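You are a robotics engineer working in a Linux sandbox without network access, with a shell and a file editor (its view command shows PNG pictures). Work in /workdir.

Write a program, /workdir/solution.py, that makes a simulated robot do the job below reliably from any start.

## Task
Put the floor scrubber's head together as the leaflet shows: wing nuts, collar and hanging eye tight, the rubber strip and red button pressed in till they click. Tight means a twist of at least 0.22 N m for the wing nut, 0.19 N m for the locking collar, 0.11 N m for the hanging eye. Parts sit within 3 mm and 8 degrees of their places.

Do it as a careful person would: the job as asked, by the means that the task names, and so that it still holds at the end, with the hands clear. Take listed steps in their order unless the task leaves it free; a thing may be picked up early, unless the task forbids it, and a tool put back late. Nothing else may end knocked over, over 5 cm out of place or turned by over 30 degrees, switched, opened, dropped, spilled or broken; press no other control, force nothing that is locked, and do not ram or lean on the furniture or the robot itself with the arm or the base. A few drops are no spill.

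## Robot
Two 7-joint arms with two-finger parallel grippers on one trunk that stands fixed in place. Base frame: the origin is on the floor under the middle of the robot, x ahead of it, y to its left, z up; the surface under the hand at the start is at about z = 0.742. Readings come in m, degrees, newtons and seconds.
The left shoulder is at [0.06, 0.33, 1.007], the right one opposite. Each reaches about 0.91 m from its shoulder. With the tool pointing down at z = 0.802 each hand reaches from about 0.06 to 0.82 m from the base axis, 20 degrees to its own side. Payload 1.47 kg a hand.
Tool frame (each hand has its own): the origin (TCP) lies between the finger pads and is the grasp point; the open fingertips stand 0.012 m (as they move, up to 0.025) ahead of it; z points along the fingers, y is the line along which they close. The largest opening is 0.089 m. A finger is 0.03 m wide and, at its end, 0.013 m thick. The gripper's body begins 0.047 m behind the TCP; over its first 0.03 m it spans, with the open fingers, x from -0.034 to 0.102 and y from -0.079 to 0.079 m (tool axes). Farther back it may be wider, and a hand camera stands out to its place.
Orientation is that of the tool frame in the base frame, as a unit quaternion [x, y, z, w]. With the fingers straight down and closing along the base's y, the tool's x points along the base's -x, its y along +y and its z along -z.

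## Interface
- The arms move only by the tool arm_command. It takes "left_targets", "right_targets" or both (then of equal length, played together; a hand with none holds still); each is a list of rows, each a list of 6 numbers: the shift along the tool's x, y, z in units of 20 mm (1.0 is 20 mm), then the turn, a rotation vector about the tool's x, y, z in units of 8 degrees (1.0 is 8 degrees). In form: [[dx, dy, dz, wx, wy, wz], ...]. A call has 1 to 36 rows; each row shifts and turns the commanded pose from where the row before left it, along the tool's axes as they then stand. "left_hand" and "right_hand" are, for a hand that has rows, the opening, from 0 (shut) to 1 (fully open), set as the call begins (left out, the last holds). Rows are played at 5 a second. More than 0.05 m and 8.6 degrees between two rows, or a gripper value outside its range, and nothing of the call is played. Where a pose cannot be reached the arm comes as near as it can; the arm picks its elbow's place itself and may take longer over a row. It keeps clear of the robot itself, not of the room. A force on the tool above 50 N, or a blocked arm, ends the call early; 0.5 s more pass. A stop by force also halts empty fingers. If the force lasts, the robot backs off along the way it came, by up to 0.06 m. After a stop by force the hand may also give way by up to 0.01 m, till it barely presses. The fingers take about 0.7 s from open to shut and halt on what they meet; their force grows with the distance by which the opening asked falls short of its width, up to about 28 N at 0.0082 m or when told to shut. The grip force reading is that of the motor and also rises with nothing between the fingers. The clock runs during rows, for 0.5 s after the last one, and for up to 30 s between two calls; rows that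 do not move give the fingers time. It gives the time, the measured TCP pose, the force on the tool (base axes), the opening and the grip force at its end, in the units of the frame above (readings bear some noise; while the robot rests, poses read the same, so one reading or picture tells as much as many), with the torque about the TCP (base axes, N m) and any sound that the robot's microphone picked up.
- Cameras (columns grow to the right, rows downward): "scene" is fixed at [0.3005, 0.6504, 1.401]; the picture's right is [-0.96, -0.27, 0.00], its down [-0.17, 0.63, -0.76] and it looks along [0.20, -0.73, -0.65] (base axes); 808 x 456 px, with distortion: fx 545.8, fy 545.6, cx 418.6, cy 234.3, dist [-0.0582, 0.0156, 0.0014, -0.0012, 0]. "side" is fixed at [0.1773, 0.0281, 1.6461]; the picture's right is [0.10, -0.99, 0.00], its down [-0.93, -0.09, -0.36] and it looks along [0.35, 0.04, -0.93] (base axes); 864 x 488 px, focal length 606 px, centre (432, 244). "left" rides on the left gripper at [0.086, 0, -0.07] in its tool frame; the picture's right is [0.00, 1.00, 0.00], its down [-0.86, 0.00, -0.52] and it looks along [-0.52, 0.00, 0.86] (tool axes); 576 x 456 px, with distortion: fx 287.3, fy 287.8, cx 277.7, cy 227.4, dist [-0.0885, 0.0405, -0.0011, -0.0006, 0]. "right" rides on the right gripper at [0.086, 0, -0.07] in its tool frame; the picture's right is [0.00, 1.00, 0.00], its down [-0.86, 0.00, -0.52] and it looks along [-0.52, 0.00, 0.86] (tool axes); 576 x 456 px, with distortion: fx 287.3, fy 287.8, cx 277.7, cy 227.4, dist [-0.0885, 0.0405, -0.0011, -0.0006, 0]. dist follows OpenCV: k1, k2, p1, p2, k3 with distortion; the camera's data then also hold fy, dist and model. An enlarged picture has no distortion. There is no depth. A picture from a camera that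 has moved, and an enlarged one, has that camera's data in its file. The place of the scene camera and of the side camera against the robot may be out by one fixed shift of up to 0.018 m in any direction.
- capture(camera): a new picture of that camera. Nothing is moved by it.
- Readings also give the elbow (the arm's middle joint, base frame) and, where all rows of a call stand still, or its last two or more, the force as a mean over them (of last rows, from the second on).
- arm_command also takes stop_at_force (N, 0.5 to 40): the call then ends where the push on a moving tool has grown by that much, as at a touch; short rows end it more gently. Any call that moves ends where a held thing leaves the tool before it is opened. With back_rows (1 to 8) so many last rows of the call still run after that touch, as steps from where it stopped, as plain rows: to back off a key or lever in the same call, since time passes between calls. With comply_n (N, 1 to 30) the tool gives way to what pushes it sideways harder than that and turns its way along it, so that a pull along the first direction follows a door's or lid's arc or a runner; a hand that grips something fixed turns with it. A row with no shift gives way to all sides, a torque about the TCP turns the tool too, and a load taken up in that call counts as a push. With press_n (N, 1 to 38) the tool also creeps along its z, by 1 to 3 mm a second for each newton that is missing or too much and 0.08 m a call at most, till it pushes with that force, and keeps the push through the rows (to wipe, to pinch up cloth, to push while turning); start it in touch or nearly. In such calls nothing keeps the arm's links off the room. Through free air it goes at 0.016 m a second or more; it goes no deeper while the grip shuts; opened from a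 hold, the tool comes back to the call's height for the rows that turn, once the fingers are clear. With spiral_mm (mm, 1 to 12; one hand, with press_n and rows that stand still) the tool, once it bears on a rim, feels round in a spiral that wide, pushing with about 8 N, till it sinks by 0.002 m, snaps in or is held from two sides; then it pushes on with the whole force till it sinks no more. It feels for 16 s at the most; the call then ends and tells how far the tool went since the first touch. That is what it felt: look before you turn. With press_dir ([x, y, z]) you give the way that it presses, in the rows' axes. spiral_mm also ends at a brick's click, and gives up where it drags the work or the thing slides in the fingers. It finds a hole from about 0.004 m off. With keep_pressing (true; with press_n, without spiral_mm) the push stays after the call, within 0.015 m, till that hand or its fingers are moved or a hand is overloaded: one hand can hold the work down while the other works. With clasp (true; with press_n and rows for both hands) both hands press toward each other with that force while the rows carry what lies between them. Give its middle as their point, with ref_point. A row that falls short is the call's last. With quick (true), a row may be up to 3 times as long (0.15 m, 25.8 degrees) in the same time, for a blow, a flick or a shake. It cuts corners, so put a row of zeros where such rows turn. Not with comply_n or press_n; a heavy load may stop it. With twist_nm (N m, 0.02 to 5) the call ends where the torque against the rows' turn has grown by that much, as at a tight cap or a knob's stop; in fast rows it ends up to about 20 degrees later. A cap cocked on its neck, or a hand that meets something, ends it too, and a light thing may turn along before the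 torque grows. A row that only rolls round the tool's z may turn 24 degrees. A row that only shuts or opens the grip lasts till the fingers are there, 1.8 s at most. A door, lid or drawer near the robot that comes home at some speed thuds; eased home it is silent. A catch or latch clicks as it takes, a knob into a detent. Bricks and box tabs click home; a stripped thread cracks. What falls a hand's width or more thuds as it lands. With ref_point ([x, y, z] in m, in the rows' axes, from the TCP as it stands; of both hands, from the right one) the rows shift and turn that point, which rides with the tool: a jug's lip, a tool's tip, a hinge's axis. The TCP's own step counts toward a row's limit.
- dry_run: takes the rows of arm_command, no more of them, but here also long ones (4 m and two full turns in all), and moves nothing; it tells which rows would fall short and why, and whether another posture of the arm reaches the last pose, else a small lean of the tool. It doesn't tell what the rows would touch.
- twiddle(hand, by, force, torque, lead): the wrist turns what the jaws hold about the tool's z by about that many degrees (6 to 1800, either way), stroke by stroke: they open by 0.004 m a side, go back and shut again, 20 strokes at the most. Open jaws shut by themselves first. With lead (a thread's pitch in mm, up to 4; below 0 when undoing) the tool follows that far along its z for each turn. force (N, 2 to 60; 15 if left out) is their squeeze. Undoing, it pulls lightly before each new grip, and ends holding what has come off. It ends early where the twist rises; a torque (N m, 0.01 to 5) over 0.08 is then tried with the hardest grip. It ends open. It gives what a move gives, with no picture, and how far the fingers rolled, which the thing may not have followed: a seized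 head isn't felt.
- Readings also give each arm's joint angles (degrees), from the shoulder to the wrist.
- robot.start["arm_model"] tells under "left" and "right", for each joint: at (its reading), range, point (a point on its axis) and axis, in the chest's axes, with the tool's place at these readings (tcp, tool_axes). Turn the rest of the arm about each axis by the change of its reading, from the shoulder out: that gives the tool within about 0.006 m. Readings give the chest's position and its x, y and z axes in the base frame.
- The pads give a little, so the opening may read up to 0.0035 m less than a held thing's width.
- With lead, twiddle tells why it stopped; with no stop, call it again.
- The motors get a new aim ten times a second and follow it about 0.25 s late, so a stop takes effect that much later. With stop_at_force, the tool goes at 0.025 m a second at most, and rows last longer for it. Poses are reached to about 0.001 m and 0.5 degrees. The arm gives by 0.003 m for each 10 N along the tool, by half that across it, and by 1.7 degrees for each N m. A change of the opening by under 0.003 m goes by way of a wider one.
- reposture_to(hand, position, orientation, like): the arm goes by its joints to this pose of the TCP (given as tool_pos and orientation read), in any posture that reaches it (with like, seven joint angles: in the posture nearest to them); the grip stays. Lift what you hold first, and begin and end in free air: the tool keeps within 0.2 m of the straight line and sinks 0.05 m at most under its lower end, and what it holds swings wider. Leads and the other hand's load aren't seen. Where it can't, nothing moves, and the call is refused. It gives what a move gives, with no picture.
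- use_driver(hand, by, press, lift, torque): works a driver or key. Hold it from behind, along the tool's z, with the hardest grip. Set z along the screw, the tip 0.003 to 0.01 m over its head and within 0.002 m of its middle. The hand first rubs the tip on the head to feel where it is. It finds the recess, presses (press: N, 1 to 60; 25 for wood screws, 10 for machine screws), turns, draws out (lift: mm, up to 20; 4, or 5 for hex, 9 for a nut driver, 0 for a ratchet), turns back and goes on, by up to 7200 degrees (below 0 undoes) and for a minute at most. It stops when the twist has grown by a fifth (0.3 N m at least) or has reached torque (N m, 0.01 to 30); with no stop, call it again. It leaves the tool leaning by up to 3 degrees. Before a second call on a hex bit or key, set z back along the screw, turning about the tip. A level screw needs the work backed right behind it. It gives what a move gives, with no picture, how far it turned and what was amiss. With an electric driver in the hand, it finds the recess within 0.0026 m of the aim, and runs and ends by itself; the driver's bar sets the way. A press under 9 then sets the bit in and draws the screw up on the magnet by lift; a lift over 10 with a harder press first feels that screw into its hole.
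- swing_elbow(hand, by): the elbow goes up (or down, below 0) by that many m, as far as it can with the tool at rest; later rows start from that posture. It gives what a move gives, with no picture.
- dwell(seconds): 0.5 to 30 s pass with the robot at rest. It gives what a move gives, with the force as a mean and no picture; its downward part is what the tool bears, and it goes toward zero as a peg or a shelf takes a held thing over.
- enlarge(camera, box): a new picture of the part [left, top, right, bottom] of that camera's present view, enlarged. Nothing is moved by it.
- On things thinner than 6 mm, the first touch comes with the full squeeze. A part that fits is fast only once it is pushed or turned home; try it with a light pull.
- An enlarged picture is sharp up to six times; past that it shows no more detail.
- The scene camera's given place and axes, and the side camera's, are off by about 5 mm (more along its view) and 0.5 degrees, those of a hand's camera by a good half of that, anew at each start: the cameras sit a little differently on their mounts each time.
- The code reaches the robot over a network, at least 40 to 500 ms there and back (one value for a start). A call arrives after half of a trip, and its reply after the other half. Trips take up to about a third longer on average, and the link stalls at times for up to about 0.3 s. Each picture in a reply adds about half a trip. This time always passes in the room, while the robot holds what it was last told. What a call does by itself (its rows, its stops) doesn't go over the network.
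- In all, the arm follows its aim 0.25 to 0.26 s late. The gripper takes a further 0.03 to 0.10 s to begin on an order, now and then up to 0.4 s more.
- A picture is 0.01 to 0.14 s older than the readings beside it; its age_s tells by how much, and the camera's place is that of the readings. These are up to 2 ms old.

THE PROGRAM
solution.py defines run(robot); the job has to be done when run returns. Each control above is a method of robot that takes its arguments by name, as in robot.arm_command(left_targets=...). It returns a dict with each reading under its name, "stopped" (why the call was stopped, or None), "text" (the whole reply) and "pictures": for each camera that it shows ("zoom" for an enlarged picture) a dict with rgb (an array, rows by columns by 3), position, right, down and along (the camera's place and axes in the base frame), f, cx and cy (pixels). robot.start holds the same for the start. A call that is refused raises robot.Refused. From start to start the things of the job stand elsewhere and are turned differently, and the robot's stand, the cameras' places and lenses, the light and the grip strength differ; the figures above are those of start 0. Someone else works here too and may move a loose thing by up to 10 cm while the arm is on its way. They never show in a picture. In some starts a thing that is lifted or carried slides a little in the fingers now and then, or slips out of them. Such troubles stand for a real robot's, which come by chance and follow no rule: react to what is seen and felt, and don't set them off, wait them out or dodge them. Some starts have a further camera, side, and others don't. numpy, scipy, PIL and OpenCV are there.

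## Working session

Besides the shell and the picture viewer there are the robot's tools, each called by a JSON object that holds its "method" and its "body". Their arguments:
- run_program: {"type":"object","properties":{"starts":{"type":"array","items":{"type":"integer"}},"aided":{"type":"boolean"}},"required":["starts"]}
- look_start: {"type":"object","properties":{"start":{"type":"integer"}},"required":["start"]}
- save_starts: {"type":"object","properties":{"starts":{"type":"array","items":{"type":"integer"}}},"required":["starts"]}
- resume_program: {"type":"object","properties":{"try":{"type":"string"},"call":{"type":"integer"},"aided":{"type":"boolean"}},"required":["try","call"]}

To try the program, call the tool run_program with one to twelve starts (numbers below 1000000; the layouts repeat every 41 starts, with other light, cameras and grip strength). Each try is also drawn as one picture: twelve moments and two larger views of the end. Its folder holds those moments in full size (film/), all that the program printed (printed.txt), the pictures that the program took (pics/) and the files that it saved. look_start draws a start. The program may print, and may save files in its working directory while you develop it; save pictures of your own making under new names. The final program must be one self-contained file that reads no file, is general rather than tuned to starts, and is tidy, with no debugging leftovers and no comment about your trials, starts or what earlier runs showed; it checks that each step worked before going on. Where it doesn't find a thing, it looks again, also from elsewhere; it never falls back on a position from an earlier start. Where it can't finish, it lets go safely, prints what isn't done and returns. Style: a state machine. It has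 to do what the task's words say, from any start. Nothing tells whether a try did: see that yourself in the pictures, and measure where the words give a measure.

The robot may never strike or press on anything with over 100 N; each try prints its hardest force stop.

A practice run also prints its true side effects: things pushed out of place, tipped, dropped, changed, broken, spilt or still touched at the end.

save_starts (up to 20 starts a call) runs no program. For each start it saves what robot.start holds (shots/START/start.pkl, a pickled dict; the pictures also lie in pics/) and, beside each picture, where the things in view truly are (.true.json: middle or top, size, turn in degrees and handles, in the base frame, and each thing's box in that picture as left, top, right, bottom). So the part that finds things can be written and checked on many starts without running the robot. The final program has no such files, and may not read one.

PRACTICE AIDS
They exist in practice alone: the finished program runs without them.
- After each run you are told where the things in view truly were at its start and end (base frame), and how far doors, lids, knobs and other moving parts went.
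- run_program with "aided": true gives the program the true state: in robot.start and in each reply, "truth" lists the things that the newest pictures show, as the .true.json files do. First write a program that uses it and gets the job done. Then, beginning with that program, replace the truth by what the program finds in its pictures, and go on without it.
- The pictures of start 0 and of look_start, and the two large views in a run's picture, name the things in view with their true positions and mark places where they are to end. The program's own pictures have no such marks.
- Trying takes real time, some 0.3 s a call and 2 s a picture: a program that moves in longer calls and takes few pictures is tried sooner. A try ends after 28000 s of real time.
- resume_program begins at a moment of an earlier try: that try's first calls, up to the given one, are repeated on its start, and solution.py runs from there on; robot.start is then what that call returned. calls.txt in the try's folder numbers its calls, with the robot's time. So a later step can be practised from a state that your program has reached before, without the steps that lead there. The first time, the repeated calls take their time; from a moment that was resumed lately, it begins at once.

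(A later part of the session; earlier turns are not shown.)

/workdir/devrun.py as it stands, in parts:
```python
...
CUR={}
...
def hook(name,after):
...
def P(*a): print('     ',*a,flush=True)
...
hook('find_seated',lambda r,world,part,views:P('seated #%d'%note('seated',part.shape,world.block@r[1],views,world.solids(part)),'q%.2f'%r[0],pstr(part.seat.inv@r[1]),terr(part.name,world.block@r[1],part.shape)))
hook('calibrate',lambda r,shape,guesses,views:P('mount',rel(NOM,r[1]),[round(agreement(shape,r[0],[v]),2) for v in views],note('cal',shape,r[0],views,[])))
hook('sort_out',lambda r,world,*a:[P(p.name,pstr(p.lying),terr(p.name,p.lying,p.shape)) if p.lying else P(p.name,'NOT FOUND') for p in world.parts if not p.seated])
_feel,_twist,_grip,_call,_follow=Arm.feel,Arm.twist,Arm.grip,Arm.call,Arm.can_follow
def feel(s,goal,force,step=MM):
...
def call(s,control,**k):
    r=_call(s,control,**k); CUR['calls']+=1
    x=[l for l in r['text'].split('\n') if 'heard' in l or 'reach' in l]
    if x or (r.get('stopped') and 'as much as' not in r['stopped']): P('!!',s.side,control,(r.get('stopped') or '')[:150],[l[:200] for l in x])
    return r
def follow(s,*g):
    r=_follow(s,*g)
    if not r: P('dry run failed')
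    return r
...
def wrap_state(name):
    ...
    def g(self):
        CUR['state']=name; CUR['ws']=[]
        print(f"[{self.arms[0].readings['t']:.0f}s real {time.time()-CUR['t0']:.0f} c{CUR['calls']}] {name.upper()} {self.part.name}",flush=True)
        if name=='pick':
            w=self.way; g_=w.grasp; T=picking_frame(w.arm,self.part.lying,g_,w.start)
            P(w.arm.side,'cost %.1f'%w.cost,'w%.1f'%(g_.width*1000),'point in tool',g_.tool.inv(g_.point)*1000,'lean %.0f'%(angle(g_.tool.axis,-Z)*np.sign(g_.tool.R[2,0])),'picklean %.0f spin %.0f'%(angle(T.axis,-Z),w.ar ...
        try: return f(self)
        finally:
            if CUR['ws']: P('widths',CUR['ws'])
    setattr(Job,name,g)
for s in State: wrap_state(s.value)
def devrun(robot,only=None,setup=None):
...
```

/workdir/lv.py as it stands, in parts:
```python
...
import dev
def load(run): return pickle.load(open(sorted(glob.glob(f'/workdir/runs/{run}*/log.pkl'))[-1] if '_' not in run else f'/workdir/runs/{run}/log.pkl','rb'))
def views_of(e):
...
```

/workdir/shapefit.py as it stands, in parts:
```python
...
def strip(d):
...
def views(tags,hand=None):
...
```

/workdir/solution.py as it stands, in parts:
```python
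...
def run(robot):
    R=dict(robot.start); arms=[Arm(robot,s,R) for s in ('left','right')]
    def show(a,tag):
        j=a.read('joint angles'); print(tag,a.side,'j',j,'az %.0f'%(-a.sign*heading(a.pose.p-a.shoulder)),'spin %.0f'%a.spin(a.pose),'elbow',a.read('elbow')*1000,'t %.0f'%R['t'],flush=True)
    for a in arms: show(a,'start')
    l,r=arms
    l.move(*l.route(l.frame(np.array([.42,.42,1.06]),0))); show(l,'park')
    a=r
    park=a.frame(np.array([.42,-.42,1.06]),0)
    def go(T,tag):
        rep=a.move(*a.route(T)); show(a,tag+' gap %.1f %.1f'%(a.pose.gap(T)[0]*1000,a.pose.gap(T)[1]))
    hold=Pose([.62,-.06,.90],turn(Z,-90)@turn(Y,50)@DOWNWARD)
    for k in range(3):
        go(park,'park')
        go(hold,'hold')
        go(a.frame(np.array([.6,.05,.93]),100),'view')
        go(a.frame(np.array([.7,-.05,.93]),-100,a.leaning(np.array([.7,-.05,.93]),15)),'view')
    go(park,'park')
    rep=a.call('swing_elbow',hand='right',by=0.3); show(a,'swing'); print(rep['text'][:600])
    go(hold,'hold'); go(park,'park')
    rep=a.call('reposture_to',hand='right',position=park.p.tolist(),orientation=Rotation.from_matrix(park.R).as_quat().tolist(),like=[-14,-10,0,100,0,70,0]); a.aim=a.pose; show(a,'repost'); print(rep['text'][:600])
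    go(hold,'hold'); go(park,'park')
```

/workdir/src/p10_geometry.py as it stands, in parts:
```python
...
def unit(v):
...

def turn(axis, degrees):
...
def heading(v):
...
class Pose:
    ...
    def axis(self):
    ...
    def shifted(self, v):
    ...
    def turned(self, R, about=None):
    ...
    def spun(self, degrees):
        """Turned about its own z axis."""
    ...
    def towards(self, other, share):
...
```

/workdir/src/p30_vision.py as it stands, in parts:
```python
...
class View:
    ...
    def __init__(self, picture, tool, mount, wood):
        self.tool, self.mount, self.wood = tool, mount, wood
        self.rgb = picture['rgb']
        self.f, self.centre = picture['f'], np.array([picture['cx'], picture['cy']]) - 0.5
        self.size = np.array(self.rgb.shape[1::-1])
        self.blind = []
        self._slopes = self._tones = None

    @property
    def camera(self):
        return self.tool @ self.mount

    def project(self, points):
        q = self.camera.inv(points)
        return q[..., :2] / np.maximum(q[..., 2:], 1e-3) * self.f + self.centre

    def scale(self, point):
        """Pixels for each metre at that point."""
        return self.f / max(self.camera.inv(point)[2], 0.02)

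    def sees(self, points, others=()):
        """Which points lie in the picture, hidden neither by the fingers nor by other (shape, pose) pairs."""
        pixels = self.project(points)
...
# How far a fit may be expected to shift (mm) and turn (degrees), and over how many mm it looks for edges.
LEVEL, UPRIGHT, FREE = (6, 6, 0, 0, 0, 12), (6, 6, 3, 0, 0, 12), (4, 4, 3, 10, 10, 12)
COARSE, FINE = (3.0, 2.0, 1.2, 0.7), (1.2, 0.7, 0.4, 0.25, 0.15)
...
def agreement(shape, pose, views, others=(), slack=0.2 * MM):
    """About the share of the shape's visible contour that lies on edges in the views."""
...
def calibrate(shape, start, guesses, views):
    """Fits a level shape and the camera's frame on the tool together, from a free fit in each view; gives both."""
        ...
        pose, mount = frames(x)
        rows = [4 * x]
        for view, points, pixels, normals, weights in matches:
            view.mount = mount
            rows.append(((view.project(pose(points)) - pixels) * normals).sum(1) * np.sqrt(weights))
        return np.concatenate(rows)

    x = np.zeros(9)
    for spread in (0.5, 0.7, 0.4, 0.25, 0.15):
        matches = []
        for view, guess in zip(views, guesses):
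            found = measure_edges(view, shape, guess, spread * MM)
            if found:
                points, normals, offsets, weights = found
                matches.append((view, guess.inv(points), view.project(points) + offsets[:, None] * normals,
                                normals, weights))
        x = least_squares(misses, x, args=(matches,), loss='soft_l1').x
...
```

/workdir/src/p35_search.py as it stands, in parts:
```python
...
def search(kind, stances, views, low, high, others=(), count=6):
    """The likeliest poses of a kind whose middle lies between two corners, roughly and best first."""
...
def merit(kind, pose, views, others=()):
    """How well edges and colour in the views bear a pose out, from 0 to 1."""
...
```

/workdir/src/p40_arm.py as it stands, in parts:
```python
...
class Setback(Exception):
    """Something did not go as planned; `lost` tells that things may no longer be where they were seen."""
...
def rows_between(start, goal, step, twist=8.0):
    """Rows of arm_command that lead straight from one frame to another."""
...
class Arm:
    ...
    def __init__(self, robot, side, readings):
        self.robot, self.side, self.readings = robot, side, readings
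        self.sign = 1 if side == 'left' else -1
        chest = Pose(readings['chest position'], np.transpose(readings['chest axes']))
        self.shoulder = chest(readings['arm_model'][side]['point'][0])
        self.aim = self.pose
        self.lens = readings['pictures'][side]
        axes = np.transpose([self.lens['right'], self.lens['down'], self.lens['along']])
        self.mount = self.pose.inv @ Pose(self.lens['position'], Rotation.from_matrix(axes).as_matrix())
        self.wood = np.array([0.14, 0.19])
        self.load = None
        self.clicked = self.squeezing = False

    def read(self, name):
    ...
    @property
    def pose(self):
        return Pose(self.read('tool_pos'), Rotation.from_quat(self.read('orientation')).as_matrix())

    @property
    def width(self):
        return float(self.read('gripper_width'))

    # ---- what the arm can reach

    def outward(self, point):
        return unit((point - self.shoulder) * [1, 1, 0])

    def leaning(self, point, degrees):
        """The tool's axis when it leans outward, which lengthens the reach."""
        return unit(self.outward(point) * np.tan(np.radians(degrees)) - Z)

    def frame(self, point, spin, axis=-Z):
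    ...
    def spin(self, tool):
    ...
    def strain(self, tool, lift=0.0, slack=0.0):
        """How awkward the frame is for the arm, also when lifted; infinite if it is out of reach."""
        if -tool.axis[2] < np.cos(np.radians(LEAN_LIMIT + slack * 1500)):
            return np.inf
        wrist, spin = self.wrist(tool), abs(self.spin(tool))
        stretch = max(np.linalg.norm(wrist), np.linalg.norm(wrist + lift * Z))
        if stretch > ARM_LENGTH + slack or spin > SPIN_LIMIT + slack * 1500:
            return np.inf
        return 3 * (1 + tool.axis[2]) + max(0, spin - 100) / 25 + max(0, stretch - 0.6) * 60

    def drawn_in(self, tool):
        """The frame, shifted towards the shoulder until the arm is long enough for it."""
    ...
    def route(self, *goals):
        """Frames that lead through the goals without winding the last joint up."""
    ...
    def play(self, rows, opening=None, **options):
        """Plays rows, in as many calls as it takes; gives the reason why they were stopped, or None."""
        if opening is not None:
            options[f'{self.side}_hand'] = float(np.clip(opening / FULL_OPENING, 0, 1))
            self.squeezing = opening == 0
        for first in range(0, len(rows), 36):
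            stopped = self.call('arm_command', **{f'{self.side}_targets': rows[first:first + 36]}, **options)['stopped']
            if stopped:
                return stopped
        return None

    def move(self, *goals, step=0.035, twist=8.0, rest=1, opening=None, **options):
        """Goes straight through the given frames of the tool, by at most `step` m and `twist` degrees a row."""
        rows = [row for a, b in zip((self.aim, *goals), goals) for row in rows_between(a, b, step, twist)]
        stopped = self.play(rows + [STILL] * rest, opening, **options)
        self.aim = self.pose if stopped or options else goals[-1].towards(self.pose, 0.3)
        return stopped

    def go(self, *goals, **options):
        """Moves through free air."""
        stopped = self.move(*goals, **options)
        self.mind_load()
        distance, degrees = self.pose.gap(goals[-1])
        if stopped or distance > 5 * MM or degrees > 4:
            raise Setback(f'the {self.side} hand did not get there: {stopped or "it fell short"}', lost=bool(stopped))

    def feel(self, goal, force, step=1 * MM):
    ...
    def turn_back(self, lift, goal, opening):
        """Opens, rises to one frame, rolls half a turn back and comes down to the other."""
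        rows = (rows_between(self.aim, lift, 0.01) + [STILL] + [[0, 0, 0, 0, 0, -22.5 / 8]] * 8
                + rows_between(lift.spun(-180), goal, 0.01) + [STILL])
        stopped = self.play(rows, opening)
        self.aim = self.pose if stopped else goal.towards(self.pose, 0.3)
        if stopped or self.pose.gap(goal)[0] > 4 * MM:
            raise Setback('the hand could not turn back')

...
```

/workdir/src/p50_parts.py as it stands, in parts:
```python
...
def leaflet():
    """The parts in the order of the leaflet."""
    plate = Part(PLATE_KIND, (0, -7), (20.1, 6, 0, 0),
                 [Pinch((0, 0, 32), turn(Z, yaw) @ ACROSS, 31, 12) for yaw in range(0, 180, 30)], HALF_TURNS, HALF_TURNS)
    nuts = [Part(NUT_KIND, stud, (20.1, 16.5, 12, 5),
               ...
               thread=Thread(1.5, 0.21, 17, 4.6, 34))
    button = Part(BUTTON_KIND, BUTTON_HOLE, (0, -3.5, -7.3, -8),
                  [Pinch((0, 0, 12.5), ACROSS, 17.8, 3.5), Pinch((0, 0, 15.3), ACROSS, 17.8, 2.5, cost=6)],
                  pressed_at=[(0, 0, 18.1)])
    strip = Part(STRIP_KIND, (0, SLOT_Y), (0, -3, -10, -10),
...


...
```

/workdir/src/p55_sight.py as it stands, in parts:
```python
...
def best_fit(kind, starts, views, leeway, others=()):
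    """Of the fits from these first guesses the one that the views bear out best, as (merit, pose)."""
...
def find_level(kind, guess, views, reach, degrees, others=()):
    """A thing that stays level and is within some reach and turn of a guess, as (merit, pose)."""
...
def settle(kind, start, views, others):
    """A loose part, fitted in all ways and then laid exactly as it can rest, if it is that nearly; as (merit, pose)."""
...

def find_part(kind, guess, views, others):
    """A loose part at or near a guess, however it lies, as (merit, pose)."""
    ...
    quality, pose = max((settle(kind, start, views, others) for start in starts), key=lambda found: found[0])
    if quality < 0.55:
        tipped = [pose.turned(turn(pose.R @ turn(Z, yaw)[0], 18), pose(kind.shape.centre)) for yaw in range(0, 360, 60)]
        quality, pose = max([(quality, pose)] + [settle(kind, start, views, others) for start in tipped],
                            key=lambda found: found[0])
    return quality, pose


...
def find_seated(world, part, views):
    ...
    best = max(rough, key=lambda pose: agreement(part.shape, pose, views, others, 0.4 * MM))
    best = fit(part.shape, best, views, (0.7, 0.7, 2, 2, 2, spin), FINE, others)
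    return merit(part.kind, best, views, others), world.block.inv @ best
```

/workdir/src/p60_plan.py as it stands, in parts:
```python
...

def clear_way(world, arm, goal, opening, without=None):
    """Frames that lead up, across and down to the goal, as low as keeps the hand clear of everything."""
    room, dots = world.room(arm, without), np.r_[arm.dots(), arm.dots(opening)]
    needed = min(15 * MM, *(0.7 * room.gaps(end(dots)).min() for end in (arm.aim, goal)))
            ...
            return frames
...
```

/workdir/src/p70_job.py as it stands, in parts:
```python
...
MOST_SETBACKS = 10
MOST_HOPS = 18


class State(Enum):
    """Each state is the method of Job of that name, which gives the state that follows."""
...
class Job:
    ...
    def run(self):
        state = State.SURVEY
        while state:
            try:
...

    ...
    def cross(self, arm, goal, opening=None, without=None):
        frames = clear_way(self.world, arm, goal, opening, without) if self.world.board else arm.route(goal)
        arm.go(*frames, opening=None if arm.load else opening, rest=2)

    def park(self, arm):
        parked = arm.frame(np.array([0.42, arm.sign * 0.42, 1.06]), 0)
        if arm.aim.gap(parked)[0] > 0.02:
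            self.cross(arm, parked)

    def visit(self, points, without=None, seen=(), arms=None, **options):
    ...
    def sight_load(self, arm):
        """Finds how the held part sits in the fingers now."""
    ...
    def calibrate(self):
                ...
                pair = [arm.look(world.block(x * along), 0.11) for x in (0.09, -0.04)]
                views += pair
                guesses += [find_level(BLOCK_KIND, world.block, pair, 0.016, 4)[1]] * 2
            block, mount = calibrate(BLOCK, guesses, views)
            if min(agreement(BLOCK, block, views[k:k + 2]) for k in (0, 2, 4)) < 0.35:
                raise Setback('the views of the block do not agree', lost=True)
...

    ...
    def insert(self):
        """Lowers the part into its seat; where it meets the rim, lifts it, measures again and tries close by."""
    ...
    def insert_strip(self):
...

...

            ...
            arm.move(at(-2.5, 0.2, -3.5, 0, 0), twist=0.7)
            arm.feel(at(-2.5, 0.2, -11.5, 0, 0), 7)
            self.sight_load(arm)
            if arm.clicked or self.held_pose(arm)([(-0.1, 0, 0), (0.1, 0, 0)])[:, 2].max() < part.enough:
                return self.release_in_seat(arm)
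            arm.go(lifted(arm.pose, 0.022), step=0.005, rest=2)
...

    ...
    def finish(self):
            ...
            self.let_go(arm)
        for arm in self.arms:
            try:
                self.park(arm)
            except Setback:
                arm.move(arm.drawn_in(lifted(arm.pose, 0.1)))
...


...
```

```bash
cd /workdir; cat > ed.py <<'EOF'
def sub(f,a,b):
    f='/workdir/'+(f if '.' in f else 'src/'+__import__('glob').glob(f'/workdir/src/{f}*.py')[0].split('/')[-1])
    s=open(f).read(); assert s.count(a)==1,(f,a,s.count(a)); open(f,'w').write(s.replace(a,b))
EOF
cat > build.py <<'EOF'
"""build.py [dev 'args']: writes solution.py (single file), or the dev wrapper"""
import sys,glob
if len(sys.argv)>1:
    open('/workdir/solution.py','w').write("import sys; sys.path.insert(0,'/workdir')\nfrom devrun import *\ndef run(robot): devrun(robot,%s)\n"%(sys.argv[2] if len(sys.argv)>2 else ''))
else:
    open('/workdir/solution.py','w').write(''.join(open(f).read() for f in sorted(glob.glob('/workdir/src/p*.py'))))
EOF
python - <<'EOF'
from ed import sub
sub('p30',"for spread in (0.5, 0.7, 0.4, 0.25, 0.15):","for spread in (0.2, 0.4, 0.3, 0.2, 0.15):")
sub('p30',"LEVEL, UPRIGHT, FREE = (6, 6, 0, 0, 0, 12), (6, 6, 3, 0, 0, 12), (4, 4, 3, 10, 10, 12)",
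 "LEVEL, UPRIGHT = (6, 6, 0, 0, 0, 12), (6, 6, 3, 0, 0, 12)\nASKEW, FREE = (6, 6, 4, 0.5, 0.5, 3), (4, 4, 3, 10, 10, 12)")
sub('p70','''                views += pair
                guesses += [find_level(BLOCK_KIND, world.block, pair, 0.016, 4)[1]] * 2
            block, mount = calibrate(BLOCK, guesses, views)
            if min(agreement(BLOCK, block, views[k:k + 2]) for k in (0, 2, 4)) < 0.35:''','''                level = find_level(BLOCK_KIND, world.block, pair, 0.016, 4)[1]
                starts = [level.shifted(further * MM * unit(level.p - pair[0].camera.p)) for further in (-5, 0, 5)]
                views += pair
                guesses += [best_fit(BLOCK_KIND, starts, pair, ASKEW)[1]] * 2
            block, mount = calibrate(BLOCK, level, guesses, views)
            if min(agreement(BLOCK, block, views[k:k + 2]) for k in (0, 2, 4)) < 0.3:''')
# posture
sub('p40','''        self.load = None
        self.clicked = self.squeezing = False
''','''        self.load, self.unreached = None, []
        self.clicked = self.squeezing = False
''')
sub('p40','''    # ---- what the arm can reach
''','''    @property
    def drift(self):
        """How far the upper arm has twisted out of its best posture, in degrees."""
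        return abs(self.read('joint angles')[2])

    # ---- what the arm can reach
''')
sub('p40','''        return 3 * (1 + tool.axis[2]) + max(0, spin - 100) / 25 + max(0, stretch - 0.6) * 60
''','''        misses = sum(np.all(np.less(tool.gap(frame), (0.05, 25))) for frame in self.unreached)
        return 3 * (1 + tool.axis[2]) + max(0, spin - 100) / 25 + max(0, stretch - 0.6) * 60 + 5 * misses
''')
sub('p40','''        self.aim = self.pose if stopped or options else goals[-1].towards(self.pose, 0.3)
        return stopped
''','''        arrived = not stopped and not options and 'out of reach' not in self.readings['text']
        self.aim = goals[-1].towards(self.pose, 0.3) if arrived else self.pose
        return stopped
''')
sub('p40','''        if stopped or distance > 5 * MM or degrees > 4:
            raise Setback(f'the {self.side} hand did not get there: {stopped or "it fell short"}', lost=bool(stopped))
''','''        if stopped:
            raise Setback(f'the {self.side} hand was {stopped}', lost=True)
        if distance > 5 * MM or degrees > 4:
            self.unreached.append(goals[-1])
            raise Setback(f'the {self.side} hand fell short')

    def straighten(self):
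        """Brings the elbow back over the line from the shoulder to the hand."""
        tool = self.pose
        like = [-self.sign * heading(tool.p - self.shoulder), 10, 0, 100, 0, 70, self.sign * self.spin(tool)]
        try:
            self.call('reposture_to', hand=self.side, position=tool.p.tolist(),
                      orientation=Rotation.from_matrix(tool.R).as_quat().tolist(), like=np.round(like, 1).tolist())
        except self.robot.Refused:
            self.call('swing_elbow', hand=self.side, by=0.2)
        self.aim = self.pose
''')
sub('p40','''        rows = (rows_between(self.aim, lift, 0.01) + [STILL] + [[0, 0, 0, 0, 0, -22.5 / 8]] * 8
                + rows_between(lift.spun(-180), goal, 0.01) + [STILL])
        stopped = self.play(rows, opening)
        self.aim = self.pose if stopped else goal.towards(self.pose, 0.3)
        if stopped or self.pose.gap(goal)[0] > 4 * MM:
''','''        rows = (rows_between(self.aim, lift, 0.01) + [STILL] + [[0, 0, 0, 0, 0, -22.5 / 8]] * 8
                + rows_between(lift.spun(-180), goal, 0.01) + [STILL])
        stopped = self.play(rows, opening)
        self.aim = self.pose if stopped else goal.towards(self.pose, 0.3)
        if stopped or self.pose.gap(goal)[0] > 4 * MM:
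''')
sub('p70','''        frames = clear_way(self.world, arm, goal, opening, without) if self.world.board else arm.route(goal)
        arm.go(*frames, opening=None if arm.load else opening, rest=2)

    def park(self, arm):
        parked = arm.frame(np.array([0.42, arm.sign * 0.42, 1.06]), 0)
        if arm.aim.gap(parked)[0] > 0.02:
            self.cross(arm, parked)
''','''        if arm.drift > MOST_DRIFT and not arm.load:
            arm.move(*clear_way(self.world, arm, arm.drawn_in(arm.aim.shifted(max(HIGH_UP - arm.aim.p[2], 0) * Z))))
            arm.straighten()
        arm.go(*clear_way(self.world, arm, goal, opening, without), opening=None if arm.load else opening, rest=2)

    def park(self, arm):
        parked = arm.frame(np.array([0.56, arm.sign * 0.52, HIGH_UP]), 0)
        if arm.aim.gap(parked)[0] > 0.02:
            self.cross(arm, parked)
            if arm.drift > MOST_DRIFT / 3:
                arm.straighten()
''')
sub('p70','MOST_HOPS = 18\n','MOST_HOPS = 18\nMOST_DRIFT = 40\nHIGH_UP = 1.04\n')
sub('p60','''def clear_way(world, arm, goal, opening, without=None):
    """Frames that lead up, across and down to the goal, as low as keeps the hand clear of everything."""
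''','''def clear_way(world, arm, goal, opening=None, without=None):
    """Frames that lead up, across and down to the goal, as low as keeps the hand clear of everything."""
    if not world.board:
        return arm.route(goal)
''')
sub('p70','''        state = State.SURVEY
        while state:''','''        for arm in self.arms:
            arm.straighten()
        state = State.SURVEY
        while state:''')
sub('p50',"(0, -3.5, -7.3, -8)","(0, -5.3, -7.3, -8)")
sub('p50',"[Pinch((0, 0, 12.5), ACROSS, 17.8, 3.5), Pinch((0, 0, 15.3), ACROSS, 17.8, 2.5, cost=6)],\n                  pressed_at=[(0, 0, 18.1)])","[Pinch((0, 0, 13), ACROSS, 17.8, 3.5), Pinch((0, 0, 15.3), ACROSS, 17.8, 2.5, cost=6)],\n                  pressed_at=[(0, 0, 18)])")
sub('p55','''    best = fit(part.shape, best, views, (0.7, 0.7, 2, 2, 2, spin), FINE, others)
    return merit(part.kind, best, views, others), world.block.inv @ best''','''    best = fit(part.shape, best, views, (0.7, 0.7, 2, 2, 2, spin), FINE, others)
    quality = merit(part.kind, best, views, others)
    if quality < 0.4 and not part.engaged and part.shape is not STRIP:
        quality, best = max([(quality, best), tipped_over(part.kind, best, views, others, 0.8)], key=lambda found: found[0])
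    return quality, world.block.inv @ best''')
sub('p55','''def find_part(kind, guess, views, others):''','''def tipped_over(kind, pose, views, others, trust=1.0):
    """The best fit from a pose tipped to all sides, as (merit, pose)."""
    starts = [pose.turned(turn(pose.R @ turn(Z, yaw)[0], 18), pose(kind.shape.centre)) for yaw in range(0, 360, 60)]
    quality, pose = max((settle(kind, start, views, others) for start in starts), key=lambda found: found[0])
    return trust * quality, pose


def find_part(kind, guess, views, others):''')
sub('p55','''    if quality < 0.55:
        tipped = [pose.turned(turn(pose.R @ turn(Z, yaw)[0], 18), pose(kind.shape.centre)) for yaw in range(0, 360, 60)]
        quality, pose = max([(quality, pose)] + [settle(kind, start, views, others) for start in tipped],
                            key=lambda found: found[0])
    return quality, pose
''','''    if quality < 0.55:
        return max((quality, pose), tipped_over(kind, pose, views, others), key=lambda found: found[0])
    return quality, pose
''')
sub('p70','''            arm.feel(at(-2.5, 0.2, -11.5, 0, 0), 7)
            self.sight_load(arm)
            if arm.clicked or''','''            arm.feel(at(-2.5, 0.2, -11.5, 0, 0), 7)
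            if not arm.clicked:
                self.sight_load(arm)
            if arm.clicked or''')
sub('devrun.py',"hook('calibrate',lambda r,shape,guesses,views:","hook('calibrate',lambda r,shape,start,guesses,views:")
sub('devrun.py',"""        try: return f(self)
        finally:""","""        try: return f(self)
        except Setback:
            for a in self.arms: P(a.side,'j',a.read('joint angles'),'p',a.pose.p*1000,'aimgap %.1f'%(a.pose.gap(a.aim)[0]*1000),'F',a.read('ft_force'))
            raise
        finally:""")
sub('devrun.py',"""    r=_call(s,control,**k); CUR['calls']+=1
""","""    j0=s.read('joint angles'); t0=time.time(); r=_call(s,control,**k); CUR['calls']+=1; CUR['sim']=CUR.get('sim',0)+time.time()-t0
    if control in('reposture_to','swing_elbow'): P(control,s.side,j0[:3],s.read('joint angles')[:3])
""")
sub('devrun.py',"real {time.time()-CUR['t0']:.0f} c","real {time.time()-CUR['t0']:.0f} sim {CUR.get('sim',0):.0f} c")
sub('devrun.py',"c{CUR['calls']}]","c{CUR['calls']}]")
sub('devrun.py',"""    r=_follow(s,*g)
    if not r: P('dry run failed')""","""    r=_follow(s,*g); CUR['calls']+=1
    if not r: P('dry run failed')""")
EOF
cat > q.py <<'EOF'
"""q.py RUN [starts]: digest of a dev run"""
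import sys,glob,re
import numpy as np
for d in sorted(glob.glob(f'/workdir/runs/{sys.argv[1]}_start*'),key=lambda d:int(d.split('start')[1])):
    if sys.argv[2:] and d.split('start')[1] not in sys.argv[2:]: continue
    L=open(d+'/printed.txt').read().split('\n'); print('==',d.split('/')[-1]); st=''; hops=0; tw=[]; shown=False; dry=0
    def out(l):
        global shown
        if not shown: print(st); shown=True
        print('   ',re.sub(r' +',' ',l.strip())[:170])
    for l in L:
        if l.startswith('['):
            if hops>2: out(f'{hops} touches')
            if tw: out(f'twists {len(tw)}: {tw[-4:]}')
            if dry: out(f'{dry} dry runs failed')
            st=re.sub(r'\[\d+s real (\d+) sim (\d+) ',r'[\1s ',l); hops=dry=0; tw=[]; shown=False
            if re.search('RECOVER|MAKE_ROOM|SET_DOWN|FINISH',l): print(st if 'FINISH' not in l else l); shown=True
            continue
        if not l.startswith(' '):
            if l.strip(): out('>>> '+l)
            continue
        q=re.search(r' q(\d\.\d+)',l); e=re.search(r'err\[(.*?)\]',l)
        if 'INSERT' in st and 'feel 2 TOUCH' in l: hops+=1
        if 'twist ' in l and 'spin' in l: tw.append(float(l.split()[1]))
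        elif 'dry run' in l: dry+=1
        elif '!!' in l and 'torque grew' not in l: out(l if 'snap' not in l else 'snap')
        elif 'NOT FOUND' in l or ' j [' in l or 'swing_elbow' in l: out(l)
        elif 'cost' in l and float(re.search(r'cost (\S+)',l)[1])>8: out(l)
        elif q and float(q[1])<(.33 if 'CALIB' not in st else .15): out(l)
        elif e and np.abs(np.array(e[1].split(),float)).max()>(1.6 if 'SORT' not in st else 4): out(l)
        elif 'hand #' in l and (np.abs(np.array(re.search(r'd\[(.*?)\]',l)[1].split(),float)).max()>.8 or np.abs(np.array(re.search(r' r\[(.*?)\]',l)[1].split(),float)).max()>2.5): out(l)
        elif 'BLOCK' in l and 'CALIB' not in st and np.abs(np.array(re.search(r'\[(.*?)\]',l)[1].split(),float)).max()>3: out(l)
EOF
python build.py dev; (for i in $(seq 40); do sleep 30; top -b -n1 | head -14 | tail -12 >> /tmp/top.log; done) > /dev/null 2>&1 &
python -c "import devrun"
```

```text
(no output)
```

{"method": "run_program", "body": {"starts": [1,26,21,5], "aided": true}}

```text
start 1: the program ran to its end; ended at 2099 s after 1002 calls; force stops 0; side effects: none; picture: runs/028_start1/film.png
truly, at the start (base frame, m): scrubber block middle [0.641, 0.033, 0.78], turned -84.0 degrees; socket plate middle [0.562, 0.131, 0.766], turned -88.0 degrees; collet middle [0.706, 0.24, 0.755], turned 121.0 degrees; wing nut middle [0.699, 0.289, 0.754], turned -3.0 degrees; wing nut middle [0.708, -0.058, 0.754], turned -86.0 degrees; locking collar middle [0.554, -0.034, 0.755], turned -27.0 degrees; rubber strip middle [0.71, 0.09, 0.76], turned -90.0 degrees; colour button middle [0.513, 0.111, 0.753], turned 49.0 degrees; hanging eye middle [0.603, -0.194, 0.763], turned 11.0 degrees; rail post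 middle [0.465, -0.288, 0.827], turned -90.0 degrees; rail post middle [0.465, -0.348, 0.827], turned -90.0 degrees; short peg middle [0.375, -0.288, 0.782], turned -90.0 degrees; new washer middle [0.575, 0.33, 0.757], turned -90.0 degrees; short peg middle [0.31, -0.288, 0.782], turned -90.0 degrees; short peg middle [0.375, -0.345, 0.782], turned -90.0 degrees; cross handle middle [0.612, 0.465, 0.888], turned -90.0 degrees
truly, at the end (base frame, m): scrubber block middle [0.646, 0.032, 0.78], turned -85.0 degrees; socket plate middle [0.64, 0.032, 0.818], turned -85.0 degrees; collet middle [0.64, 0.032, 0.838], turned 79.0 degrees; wing nut middle [0.634, 0.091, 0.811], turned -51.0 degrees; wing nut middle [0.645, -0.028, 0.811], turned 138.0 degrees; locking collar middle [0.64, 0.032, 0.842], turned -5.0 degrees; rubber strip middle [0.667, 0.034, 0.802], turned 95.0 degrees; colour button middle [0.65, -0.086, 0.797], turned 5.0 degrees; hanging eye middle [0.628, 0.149, 0.805], turned -55.0 degrees; cross handle middle [0.612, 0.465, 0.888], turned -90.0 degrees; chrome shroud middle [0.612, 0.465, 0.855], turned -90.0 degrees; brass headgear middle [0.612, 0.465, 0.863], turned -90.0 degrees; tap stand middle [0.61, 0.465, 0.793], turned -90.0 degrees; plate drainer leaflet middle [0.739, -0.55, 0.873], turned -90.0 degrees; cloth rail middle [0.53, -0.55, 0.759], turned -90.0 degrees; rail post middle [0.465, -0.348, 0.827], turned -90.0 degrees
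1] F [-0.2 -0.8 -1.2] 
      feel 2.5 free off [ 0.01 -0.63  0.58] F [ 0.2  0.  -0.5] 
      grip w 6.3 ff 27.3
      hand #98 q0.40 d[-0.49 -0.14 -0.68] r[2.23 1.65 0.14] err[-0.02 -0.2  -0.21] tt1
[1915s real 1966 sim 1560 c912] CARRY rubber strip
      left j [ 19.5  46.9  -3.   73.6   2.5  55.4 106.2] p [706.6 127.1 821. ] aimgap 1.0 F [-0.3  0.  -0.6]
      right j [-10.4  11.  -11.6  91.6   2.2  77.7  -1.3] p [ 558.9 -518.5 1039.8] aimgap 1.4 F [ 0.2 -0.8  0.4]
rubber strip, carry: the left hand has no clear way
[1915s real 1967 sim 1560 c912] RECOVER rubber strip
      feel 3 TOUCH off [-0.18  0.64  7.95] F [ 0.5  0.6 -0.7] held [ 49.51 -49.02 -39.21] yaw 174.4 tilt 3.8
[1934s real 1977 sim 1570 c919] SURVEY rubber strip
[1980s real 2019 sim 1601 c949] SORT rubber strip
      STRIP #99 q0.42 moved [ 0.24 -2.99] -0.16
      rubber strip [709.72  90.14 744.  ] yaw 89.9 tilt 0.0 err[-0.28 -0.86  0.  ] tt0
[1980s real 2020 sim 1601 c949] CHOOSE rubber strip
[1980s real 2020 sim 1601 c949] LOOK rubber strip
      reposture_to right [ -4.9  11.3 -18.2] [-19.4  10.8  -1.8]
      part #100 q0.43 [709.69  90.97 743.5 ] yaw 89.8 tilt 0.0 err[-0.31 -0.03 -0.5 ] tt0
[2010s real 2040 sim 1615 c959] PLAN rubber strip
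[2010s real 2044 sim 1615 c965] PICK rubber strip
      left cost 9.2 w6.0 point in tool [-5.    0.   20.17] lean 8 picklean 8 spin 107 (180, 4) side 1
      feel 3 free off [-0.08  0.42 -0.73] F [-0.1 -0.5 -0.6] 
      feel 2.5 free off [ 0.18 -0.28  0.86] F [ 1.5  0.6 -0.6] 
      grip w 6.7 ff 27.6
      hand #101 q0.18 d[ 0.1  -0.11 -0.02] r[-0.36 -2.49 -0.36] err[ 0.18 -0.29  1.01] tt1
[2039s real 2060 sim 1629 c976] CARRY rubber strip
      BLOCK #102 q0.76 moved [0.38 0.33] -0.06
      hand #103 q0.37 d[ 1.89  0.09 -2.33] r[1.25 2.68 0.38] err[-0.39 -1.97  2.09] tt3
[2051s real 2076 sim 1641 c983] INSERT_STRIP rubber strip
      feel 2 TOUCH off [-0.39 -0.11  4.73] F [ 1.   0.9 -0.2] held [ 3.34 -1.01 11.7 ] yaw -0.0 tilt 11.7
      !! left arm_command  ['heard: snap']
      feel 7 free off [ 0.49 -0.82  3.4 ] F [-2.2  1.2  4.1] held [-3.41 -0.19 -8.14] yaw -0.1 tilt 0.2
[2077s real 2094 sim 1658 c991] CHECK rubber strip
      BLOCK #104 q0.45 moved [1.9  0.49] -0.21
      BLOCK #105 q0.62 moved [-0.53 -0.56] 0.08
      seated #106 q0.37 [ -0.3    0.45 -10.74] yaw -179.9 tilt 1.5 err[ 0.19  0.24 -0.75] tt0
[2088s real 2104 sim 1666 c999] CHOOSE rubber strip
[2088s real 2104 sim 1666 c999] FINISH rubber strip
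The scrubber head is put together.

start 26: the program ran to its end; ended at 2200 s after 1198 calls; force stops 0; side effects: none; picture: runs/028_start26/film.png
truly, at the start (base frame, m): scrubber block middle [0.599, 0.09, 0.78], turned -85.0 degrees; socket plate middle [0.512, 0.186, 0.766], turned -86.0 degrees; collet middle [0.482, 0.069, 0.755], turned 120.0 degrees; wing nut middle [0.601, 0.258, 0.754], turned -29.0 degrees; wing nut middle [0.617, -0.105, 0.754], turned 119.0 degrees; locking collar middle [0.537, 0.309, 0.755], turned -179.0 degrees; rubber strip middle [0.66, 0.14, 0.76], turned -90.0 degrees; colour button middle [0.627, -0.151, 0.753], turned -52.0 degrees; hanging eye middle [0.491, -0.129, 0.763], turned 24.0 degrees; rail post middle [0.415, -0.238, 0.827], turned -90.0 degrees; rail post middle [0.415, -0.298, 0.827], turned -90.0 degrees; short peg middle [0.325, -0.238, 0.782], turned -90.0 degrees; short peg middle [0.325, -0.295, 0.782], turned -90.0 degrees; short peg middle [0.26, -0.238, 0.782], turned -90.0 degrees; new washer middle [0.525, 0.38, 0.757], turned -90.0 degrees; short peg middle [0.26, -0.295, 0.782], turned -90.0 degrees
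truly, at the end (base frame, m): scrubber block middle [0.596, 0.093, 0.78], turned -86.0 degrees; socket plate middle [0.59, 0.091, 0.818], turned -86.0 degrees; collet middle [0.59, 0.091, 0.838], turned 94.0 degrees; wing nut middle [0.585, 0.152, 0.811], turned -127.0 degrees; wing nut middle [0.593, 0.032, 0.811], turned 43.0 degrees; locking collar middle [0.59, 0.091, 0.842], turned 71.0 degrees; rubber strip middle [0.66, 0.14, 0.76], turned -90.0 degrees; colour button middle [0.597, -0.026, 0.797], turned 104.0 degrees; hanging eye middle [0.581, 0.21, 0.805], turned 4.0 degrees; cross handle middle [0.562, 0.515, 0.888], turned -90.0 degrees; chrome shroud middle [0.562, 0.515, 0.855], turned -90.0 degrees; brass headgear middle [0.562, 0.515, 0.863], turned -90.0 degrees; plate drainer leaflet middle [0.689, -0.5, 0.873], turned -90.0 degrees; tap stand middle [0.56, 0.515, 0.793], turned -90.0 degrees; cloth rail middle [0.48, -0.5, 0.759], turned -90.0 degrees; spare tap leaflet middle [0.786, 0.515, 0.873], turned -90.0 degrees
 140.42 744.  ] yaw 89.7 tilt 0.0 err[1.1  0.42 0.  ] tt0
[2018s real 2221 sim 1635 c1099] CHOOSE rubber strip
[2018s real 2221 sim 1635 c1099] LOOK rubber strip
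      part #126 q0.24 [661.15 140.35 742.16] yaw 89.6 tilt 0.0 err[ 1.15  0.35 -1.84] tt0
      left j [19.8 35.4 -1.5 86.   1.1 58.6 14.7] p [648.8 131.7 856.7] aimgap 1.4 F [-0.4  1.2  0.1]
      right j [-10.6  11.1 -11.6  91.4   2.5  77.7  -1.8] p [ 559.2 -519.6 1039.9] aimgap 0.7 F [-0.8  0.2 -0.5]
rubber strip, look: it is not where it was seen
[2044s real 2240 sim 1647 c1108] RECOVER rubber strip
[2054s real 2244 sim 1651 c1110] SURVEY rubber strip
[2085s real 2274 sim 1673 c1133] SORT rubber strip
      STRIP #127 q0.29 moved [-0.36  1.1 ] 0.53
      rubber strip NOT FOUND
[2085s real 2275 sim 1673 c1133] CHOOSE rubber strip
[2085s real 2275 sim 1673 c1133] LOOK rubber strip
      left j [-12.6  11.3  -9.2  91.3   1.6  77.6  -1. ] p [ 559.9  520.4 1038.9] aimgap 0.8 F [ 0.  -0.3  0.2]
      right j [25.8 21.9  1.9 71.1 -3.5 81.9 28. ] p [ 600.4  -65.3 1080.6] aimgap 0.5 F [ 0.9  0.1 -0.3]
rubber strip, look: it was not seen
[2085s real 2275 sim 1673 c1133] RECOVER rubber strip
[2095s real 2279 sim 1678 c1135] SURVEY rubber strip
      reposture_to right [ -4.9  11.9 -18.1] [-21.1  11.4   0.3]
[2132s real 2316 sim 1706 c1162] SORT rubber strip
      STRIP #128 q0.35 moved [-0.41  0.68] 0.05
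      rubber strip NOT FOUND
[2132s real 2317 sim 1706 c1162] CHOOSE rubber strip
[2132s real 2317 sim 1706 c1162] LOOK rubber strip
      left j [-11.   11.2 -11.   91.5   2.1  77.6  -1.4] p [ 559.4  519.4 1039.1] aimgap 0.9 F [ 0.5  1.1 -0.4]
      right j [13.3 15.4  9.  80.5 -4.6 79.2 22.6] p [ 600.3 -135.2 1080.1] aimgap 0.4 F [-0.3  0.6  0.2]
rubber strip, look: it was not seen
[2132s real 2317 sim 1706 c1162] RECOVER rubber strip
[2144s real 2321 sim 1710 c1164] SURVEY rubber strip
[2181s real 2362 sim 1739 c1194] SORT rubber strip
      STRIP #129 q0.23 moved [-0.63  0.76] 0.12
      rubber strip NOT FOUND
[2181s real 2363 sim 1739 c1194] CHOOSE rubber strip
[2181s real 2363 sim 1739 c1194] LOOK rubber strip
      left j [-10.3  11.2 -11.9  91.3   2.4  77.8  -1.7] p [ 559.7  519.6 1040. ] aimgap 0.4 F [ 0.3 -0.2 -0.1]
      right j [21.9 13.8  3.5 82.4 -3.4 78.6 25.6] p [ 579.6 -100.4 1080.5] aimgap 0.5 F [-0.3  0.5 -0.3]
rubber strip, look: it was not seen
[2181s real 2363 sim 1739 c1194] FINISH rubber strip
      reposture_to right [ -5.8  11.4 -17. ] [-18.3  11.   -2.8]
Not done: rubber strip

start 21: the program ran to its end; ended at 1851 s after 947 calls; force stops 0; side effects: none; picture: runs/028_start21/film.png
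truly, at the start (base frame, m): scrubber block middle [0.697, 0.134, 0.78], turned -90.0 degrees; socket plate middle [0.614, 0.322, 0.766], turned 81.0 degrees; collet middle [0.625, 0.069, 0.755], turned -44.0 degrees; wing nut middle [0.688, 0.376, 0.754], turned 140.0 degrees; wing nut middle [0.662, -0.047, 0.754], turned -103.0 degrees; locking collar middle [0.739, -0.104, 0.755], turned -77.0 degrees; rubber strip middle [0.76, 0.19, 0.76], turned -90.0 degrees; colour button middle [0.621, 0.146, 0.753], turned 171.0 degrees; hanging eye middle [0.573, -0.086, 0.749], turned 89.0 degrees; rail post middle [0.515, -0.188, 0.827], turned -90.0 degrees; short peg middle [0.36, -0.188, 0.782], turned -90.0 degrees; short peg middle [0.425, -0.188, 0.782], turned -90.0 degrees; rail post middle [0.515, -0.248, 0.827], turned -90.0 degrees; new washer middle [0.625, 0.43, 0.757], turned -90.0 degrees; short peg middle [0.36, -0.245, 0.782], turned -90.0 degrees; short peg middle [0.425, -0.245, 0.782], turned -90.0 degrees
truly, at the end (base frame, m): scrubber block middle [0.679, 0.13, 0.78], turned -93.0 degrees; socket plate middle [0.672, 0.131, 0.818], turned 87.0 degrees; collet middle [0.673, 0.132, 0.838], turned -153.0 degrees; wing nut middle [0.675, 0.19, 0.811], turned -44.0 degrees; wing nut middle [0.669, 0.07, 0.811], turned 170.0 degrees; locking collar middle [0.672, 0.131, 0.842], turned -29.0 degrees; rubber strip middle [0.7, 0.129, 0.802], turned 87.0 degrees; colour button middle [0.666, 0.012, 0.797], turned 91.0 degrees; hanging eye middle [0.678, 0.248, 0.805], turned 176.0 degrees; cross handle middle [0.662, 0.565, 0.888], turned -90.0 degrees; chrome shroud middle [0.662, 0.565, 0.855], turned -90.0 degrees; brass headgear middle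 [0.662, 0.565, 0.863], turned -90.0 degrees; cloth rail middle [0.58, -0.45, 0.759], turned -90.0 degrees; tap stand middle [0.66, 0.565, 0.793], turned -90.0 degrees; new washer middle [0.625, 0.43, 0.757], turned -90.0 degrees; plate drainer leaflet middle [0.789, -0.45, 0.873], turned -90.0 degrees
ow's line, as far along as t ['heard: snap']
      feel 10 TOUCH off [-0.52 -0.1   7.01] F [-0.8  0.7  1.3] 
[1712s real 1889 sim 1459 c871] CHECK red button
      BLOCK #117 q0.63 moved [0.42 0.4 ] -0.12
      BLOCK #118 q0.70 moved [ 0.06 -0.4 ] 0.13
      seated #119 q0.73 [ 0.    0.34 -7.49] yaw -135.0 tilt 0.5 err[ 0.37 -0.45  0.51] tt0
[1720s real 1897 sim 1465 c879] CHOOSE red button
[1720s real 1897 sim 1465 c879] LOOK rubber strip
      part #120 q0.38 [759.98 190.61 743.73] yaw 89.8 tilt 0.0 err[-0.02  0.61 -0.27] tt0
[1731s real 1911 sim 1472 c887] PLAN rubber strip
[1731s real 1915 sim 1472 c888] MAKE_ROOM rubber strip
      BLOCK #121 q0.67 moved [-0.15  0.26] -0.04
      feel 4 free off [ 0.06 -0.06  0.5 ] F [-0.5  0.7  0.9] 
      grip w 58.1 ff 27.6
      feel 10 free off [ 0.39 -0.46  0.2 ] F [ 1.3 -0.1  1.9] 
      BLOCK #122 q0.71 moved [-0.2   0.02] 0.08
[1761s real 1933 sim 1488 c901] LOOK rubber strip
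      part #123 q0.48 [760.18 190.53 743.73] yaw 90.0 tilt 0.0 err[ 0.18  0.53 -0.27] tt0
[1776s real 1949 sim 1496 c910] PLAN rubber strip
[1776s real 1951 sim 1496 c911] PICK rubber strip
      left cost 6.6 w6.0 point in tool [ 0.    0.   20.17] lean 0 picklean 4 spin 98 (180, 4) side 1
      feel 3 free off [ 0.58 -0.44  0.8 ] F [0.  0.2 0. ] 
      feel 2.5 free off [ 0.83  0.76 -0.21] F [ 0.1 -0.4 -0.3] 
      grip w 6.4 ff 27.4
      hand #124 q0.39 d[ 0.51 -0.16 -4.19] r[-0.18  0.92  0.04] err[-0.01  0.4   3.03] tt2
[1800s real 1966 sim 1507 c922] CARRY rubber strip
      BLOCK #125 q0.78 moved [ 0.41 -0.17] 0.06
      hand #126 q0.36 d[ 0.03 -0.03  0.33] r[ 0.82 -0.55 -0.01] err[-0.28 -0.45  2.7 ] tt2
[1811s real 1981 sim 1519 c929] INSERT_STRIP rubber strip
      feel 2 TOUCH off [-0.14  0.29  6.7 ] F [-0.2 -0.3  0.7] held [ 3.63 -1.29 13.6 ] yaw 0.1 tilt 11.8
      !! left arm_command stopped in row 9 (left hand): the force on the tool changed by as much as was asked; the commanded pose now lies on the row's line, as far along as th ['heard: snap']
      feel 7 TOUCH off [-0.55 -0.81  4.89] F [-1.1  0.5  0.7] held [-3.53  0.58 -6.8 ] yaw -0.1 tilt 0.3
[1833s real 2002 sim 1539 c937] CHECK rubber strip
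      BLOCK #127 q0.53 moved [ 2.27 -1.02] -0.31
      BLOCK #128 q0.53 moved [-0.03  0.35] -0.07
      seated #129 q0.48 [ -0.13   0.   -10.33] yaw -179.8 tilt 0.7 err[ 0.37 -0.01 -0.33] tt0
[1842s real 2012 sim 1546 c945] CHOOSE rubber strip
[1842s real 2012 sim 1546 c945] FINISH rubber strip
The scrubber head is put together.

start 5: the program ran to its end; ended at 1176 s after 668 calls; force stops 0; side effects: none; picture: runs/028_start5/film.png
truly, at the start (base frame, m): scrubber block middle [0.583, 0.001, 0.78], turned -88.0 degrees; socket plate middle [0.512, 0.13, 0.766], turned -90.0 degrees; collet middle [0.47, -0.163, 0.755], turned -72.0 degrees; wing nut middle [0.636, 0.318, 0.754], turned -128.0 degrees; wing nut middle [0.497, -0.234, 0.75], turned 87.0 degrees; locking collar middle [0.617, 0.183, 0.755], turned 98.0 degrees; rubber strip middle [0.66, 0.09, 0.76], turned -90.0 degrees; colour button middle [0.544, -0.185, 0.753], turned -90.0 degrees; hanging eye middle [0.61, -0.161, 0.763], turned 170.0 degrees; rail post middle [0.415, -0.288, 0.827], turned -90.0 degrees; rail post middle [0.415, -0.348, 0.827], turned -90.0 degrees; short peg middle [0.325, -0.288, 0.782], turned -90.0 degrees; short peg middle [0.325, -0.345, 0.782], turned -90.0 degrees; short peg middle [0.26, -0.288, 0.782], turned -90.0 degrees; short peg middle [0.26, -0.345, 0.782], turned -90.0 degrees; cloth rail middle [0.48, -0.55, 0.759], turned -90.0 degrees
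truly, at the end (base frame, m): scrubber block middle [0.587, -0.004, 0.78], turned -87.0 degrees; socket plate middle [0.579, -0.005, 0.818], turned -87.0 degrees; collet middle [0.58, -0.005, 0.838], turned -155.0 degrees; wing nut middle [0.576, 0.056, 0.811], turned 123.0 degrees; wing nut middle [0.583, -0.064, 0.811], turned 94.0 degrees; locking collar middle [0.579, -0.005, 0.842], turned 103.0 degrees; rubber strip middle [0.608, -0.003, 0.802], turned -87.0 degrees; colour button middle [0.586, -0.122, 0.797], turned -22.0 degrees; hanging eye middle [0.573, 0.114, 0.805], turned 77.0 degrees; cross handle middle [0.562, 0.465, 0.888], turned -90.0 degrees; chrome shroud middle [0.562, 0.465, 0.855], turned -90.0 degrees; brass headgear middle [0.562, 0.465, 0.863], turned -90.0 degrees; plate drainer leaflet middle [0.689, -0.55, 0.873], turned -90.0 degrees; tap stand middle [0.56, 0.465, 0.793], turned -90.0 degrees; cloth rail middle [0.48, -0.55, 0.759], turned -90.0 degrees; scrap dish middle [0.545, 0.62, 0.755], turned -90.0 degrees
   feel 2 TOUCH off [-0.01 -0.41  2.08] F [ 0.7 -1.   0.6] held [-0.33 -0.01 -5.9 ] yaw -0.1 tilt 0.1
[1070s real 1331 sim 1075 c599] CHECK red button
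      reposture_to right [ 56.4  20.4 -46.1] [18.6 15.3  0.7]
      BLOCK #83 q0.68 moved [0.39 0.  ] 0.03
      BLOCK #84 q0.67 moved [ 0.12 -0.22] -0.01
      seated #85 q0.79 [-0.    0.19 -6.83] yaw -180.0 tilt 0.6 err[-0.43  0.29  0.17] tt0
[1082s real 1341 sim 1083 c609] PRESS red button
      !! right arm_command stopped in row 10 (right hand): the force on the tool changed by as much as was asked; the commanded pose now lies on the row's line, as far along as  ['heard: snap']
      feel 10 TOUCH off [ 1.07 -0.61  6.24] F [-0.6 -0.4  0.9] 
[1094s real 1347 sim 1089 c613] CHECK red button
      BLOCK #86 q0.68 moved [-0.36  0.03] 0.11
      BLOCK #87 q0.67 moved [0.26 0.06] -0.04
      seated #88 q0.79 [-0.05 -0.1  -8.04] yaw -180.0 tilt 0.7 err[-0.4   0.22 -0.04] tt0
[1102s real 1356 sim 1095 c621] CHOOSE red button
[1102s real 1356 sim 1095 c621] LOOK rubber strip
      part #89 q0.39 [660.08  90.48 743.94] yaw 90.1 tilt 0.0 err[ 0.08  0.48 -0.06] tt0
[1116s real 1372 sim 1103 c630] PLAN rubber strip
[1116s real 1374 sim 1103 c631] PICK rubber strip
      left cost 6.2 w6.0 point in tool [-5.    0.   20.17] lean 0 picklean 0 spin -65 (0, 0) side 1
      feel 3 free off [ 0.71  0.28 -0.14] F [ 0.6  0.5 -0.3] 
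      feel 2.5 free off [-0.19  0.48  0.76] F [-1.   0.2  0.4] 
      grip w 6.1 ff 27.0
      hand #90 q0.50 d[ 0.74  0.02 -2.29] r[ 0.31 -0.74 -0.06] err[-0.45 -0.16  2.07] tt0
[1134s real 1386 sim 1111 c642] CARRY rubber strip
      BLOCK #91 q0.40 moved [ 0.5  -0.84] 0.80
      hand #92 q0.39 d[ 0.02 -0.01  0.05] r[-0.09  0.01 -0.03] err[ 0.14 -0.35  2.31] tt1
[1139s real 1396 sim 1118 c649] INSERT_STRIP rubber strip
      feel 2 TOUCH off [-0.54  0.44  4.1 ] F [-0.2 -0.2 -0.3] held [ 3.9  -0.99 11.13] yaw -0.2 tilt 11.7
      !! left arm_command  ['heard: snap']
      feel 7 free off [ 0.51 -0.7   3.46] F [-0.1 -1.8  3.8] held [-3.04  0.01 -7.86] yaw 0.3 tilt 0.3
[1159s real 1412 sim 1133 c657] CHECK rubber strip
      BLOCK #93 q0.44 moved [3.24 0.54] -0.04
      BLOCK #94 q0.46 moved [-0.71 -0.82] 0.17
      seated #95 q0.33 [ 0.04  0.14 -8.44] yaw -180.0 tilt 1.1 err[-0.52  0.5   1.55] tt0
[1168s real 1420 sim 1139 c665] CHOOSE rubber strip
[1168s real 1420 sim 1139 c665] FINISH rubber strip
      reposture_to left [ -5.2  11.4 -17.4] [-17.5  11.   -3.5]
The scrubber head is put together.
```

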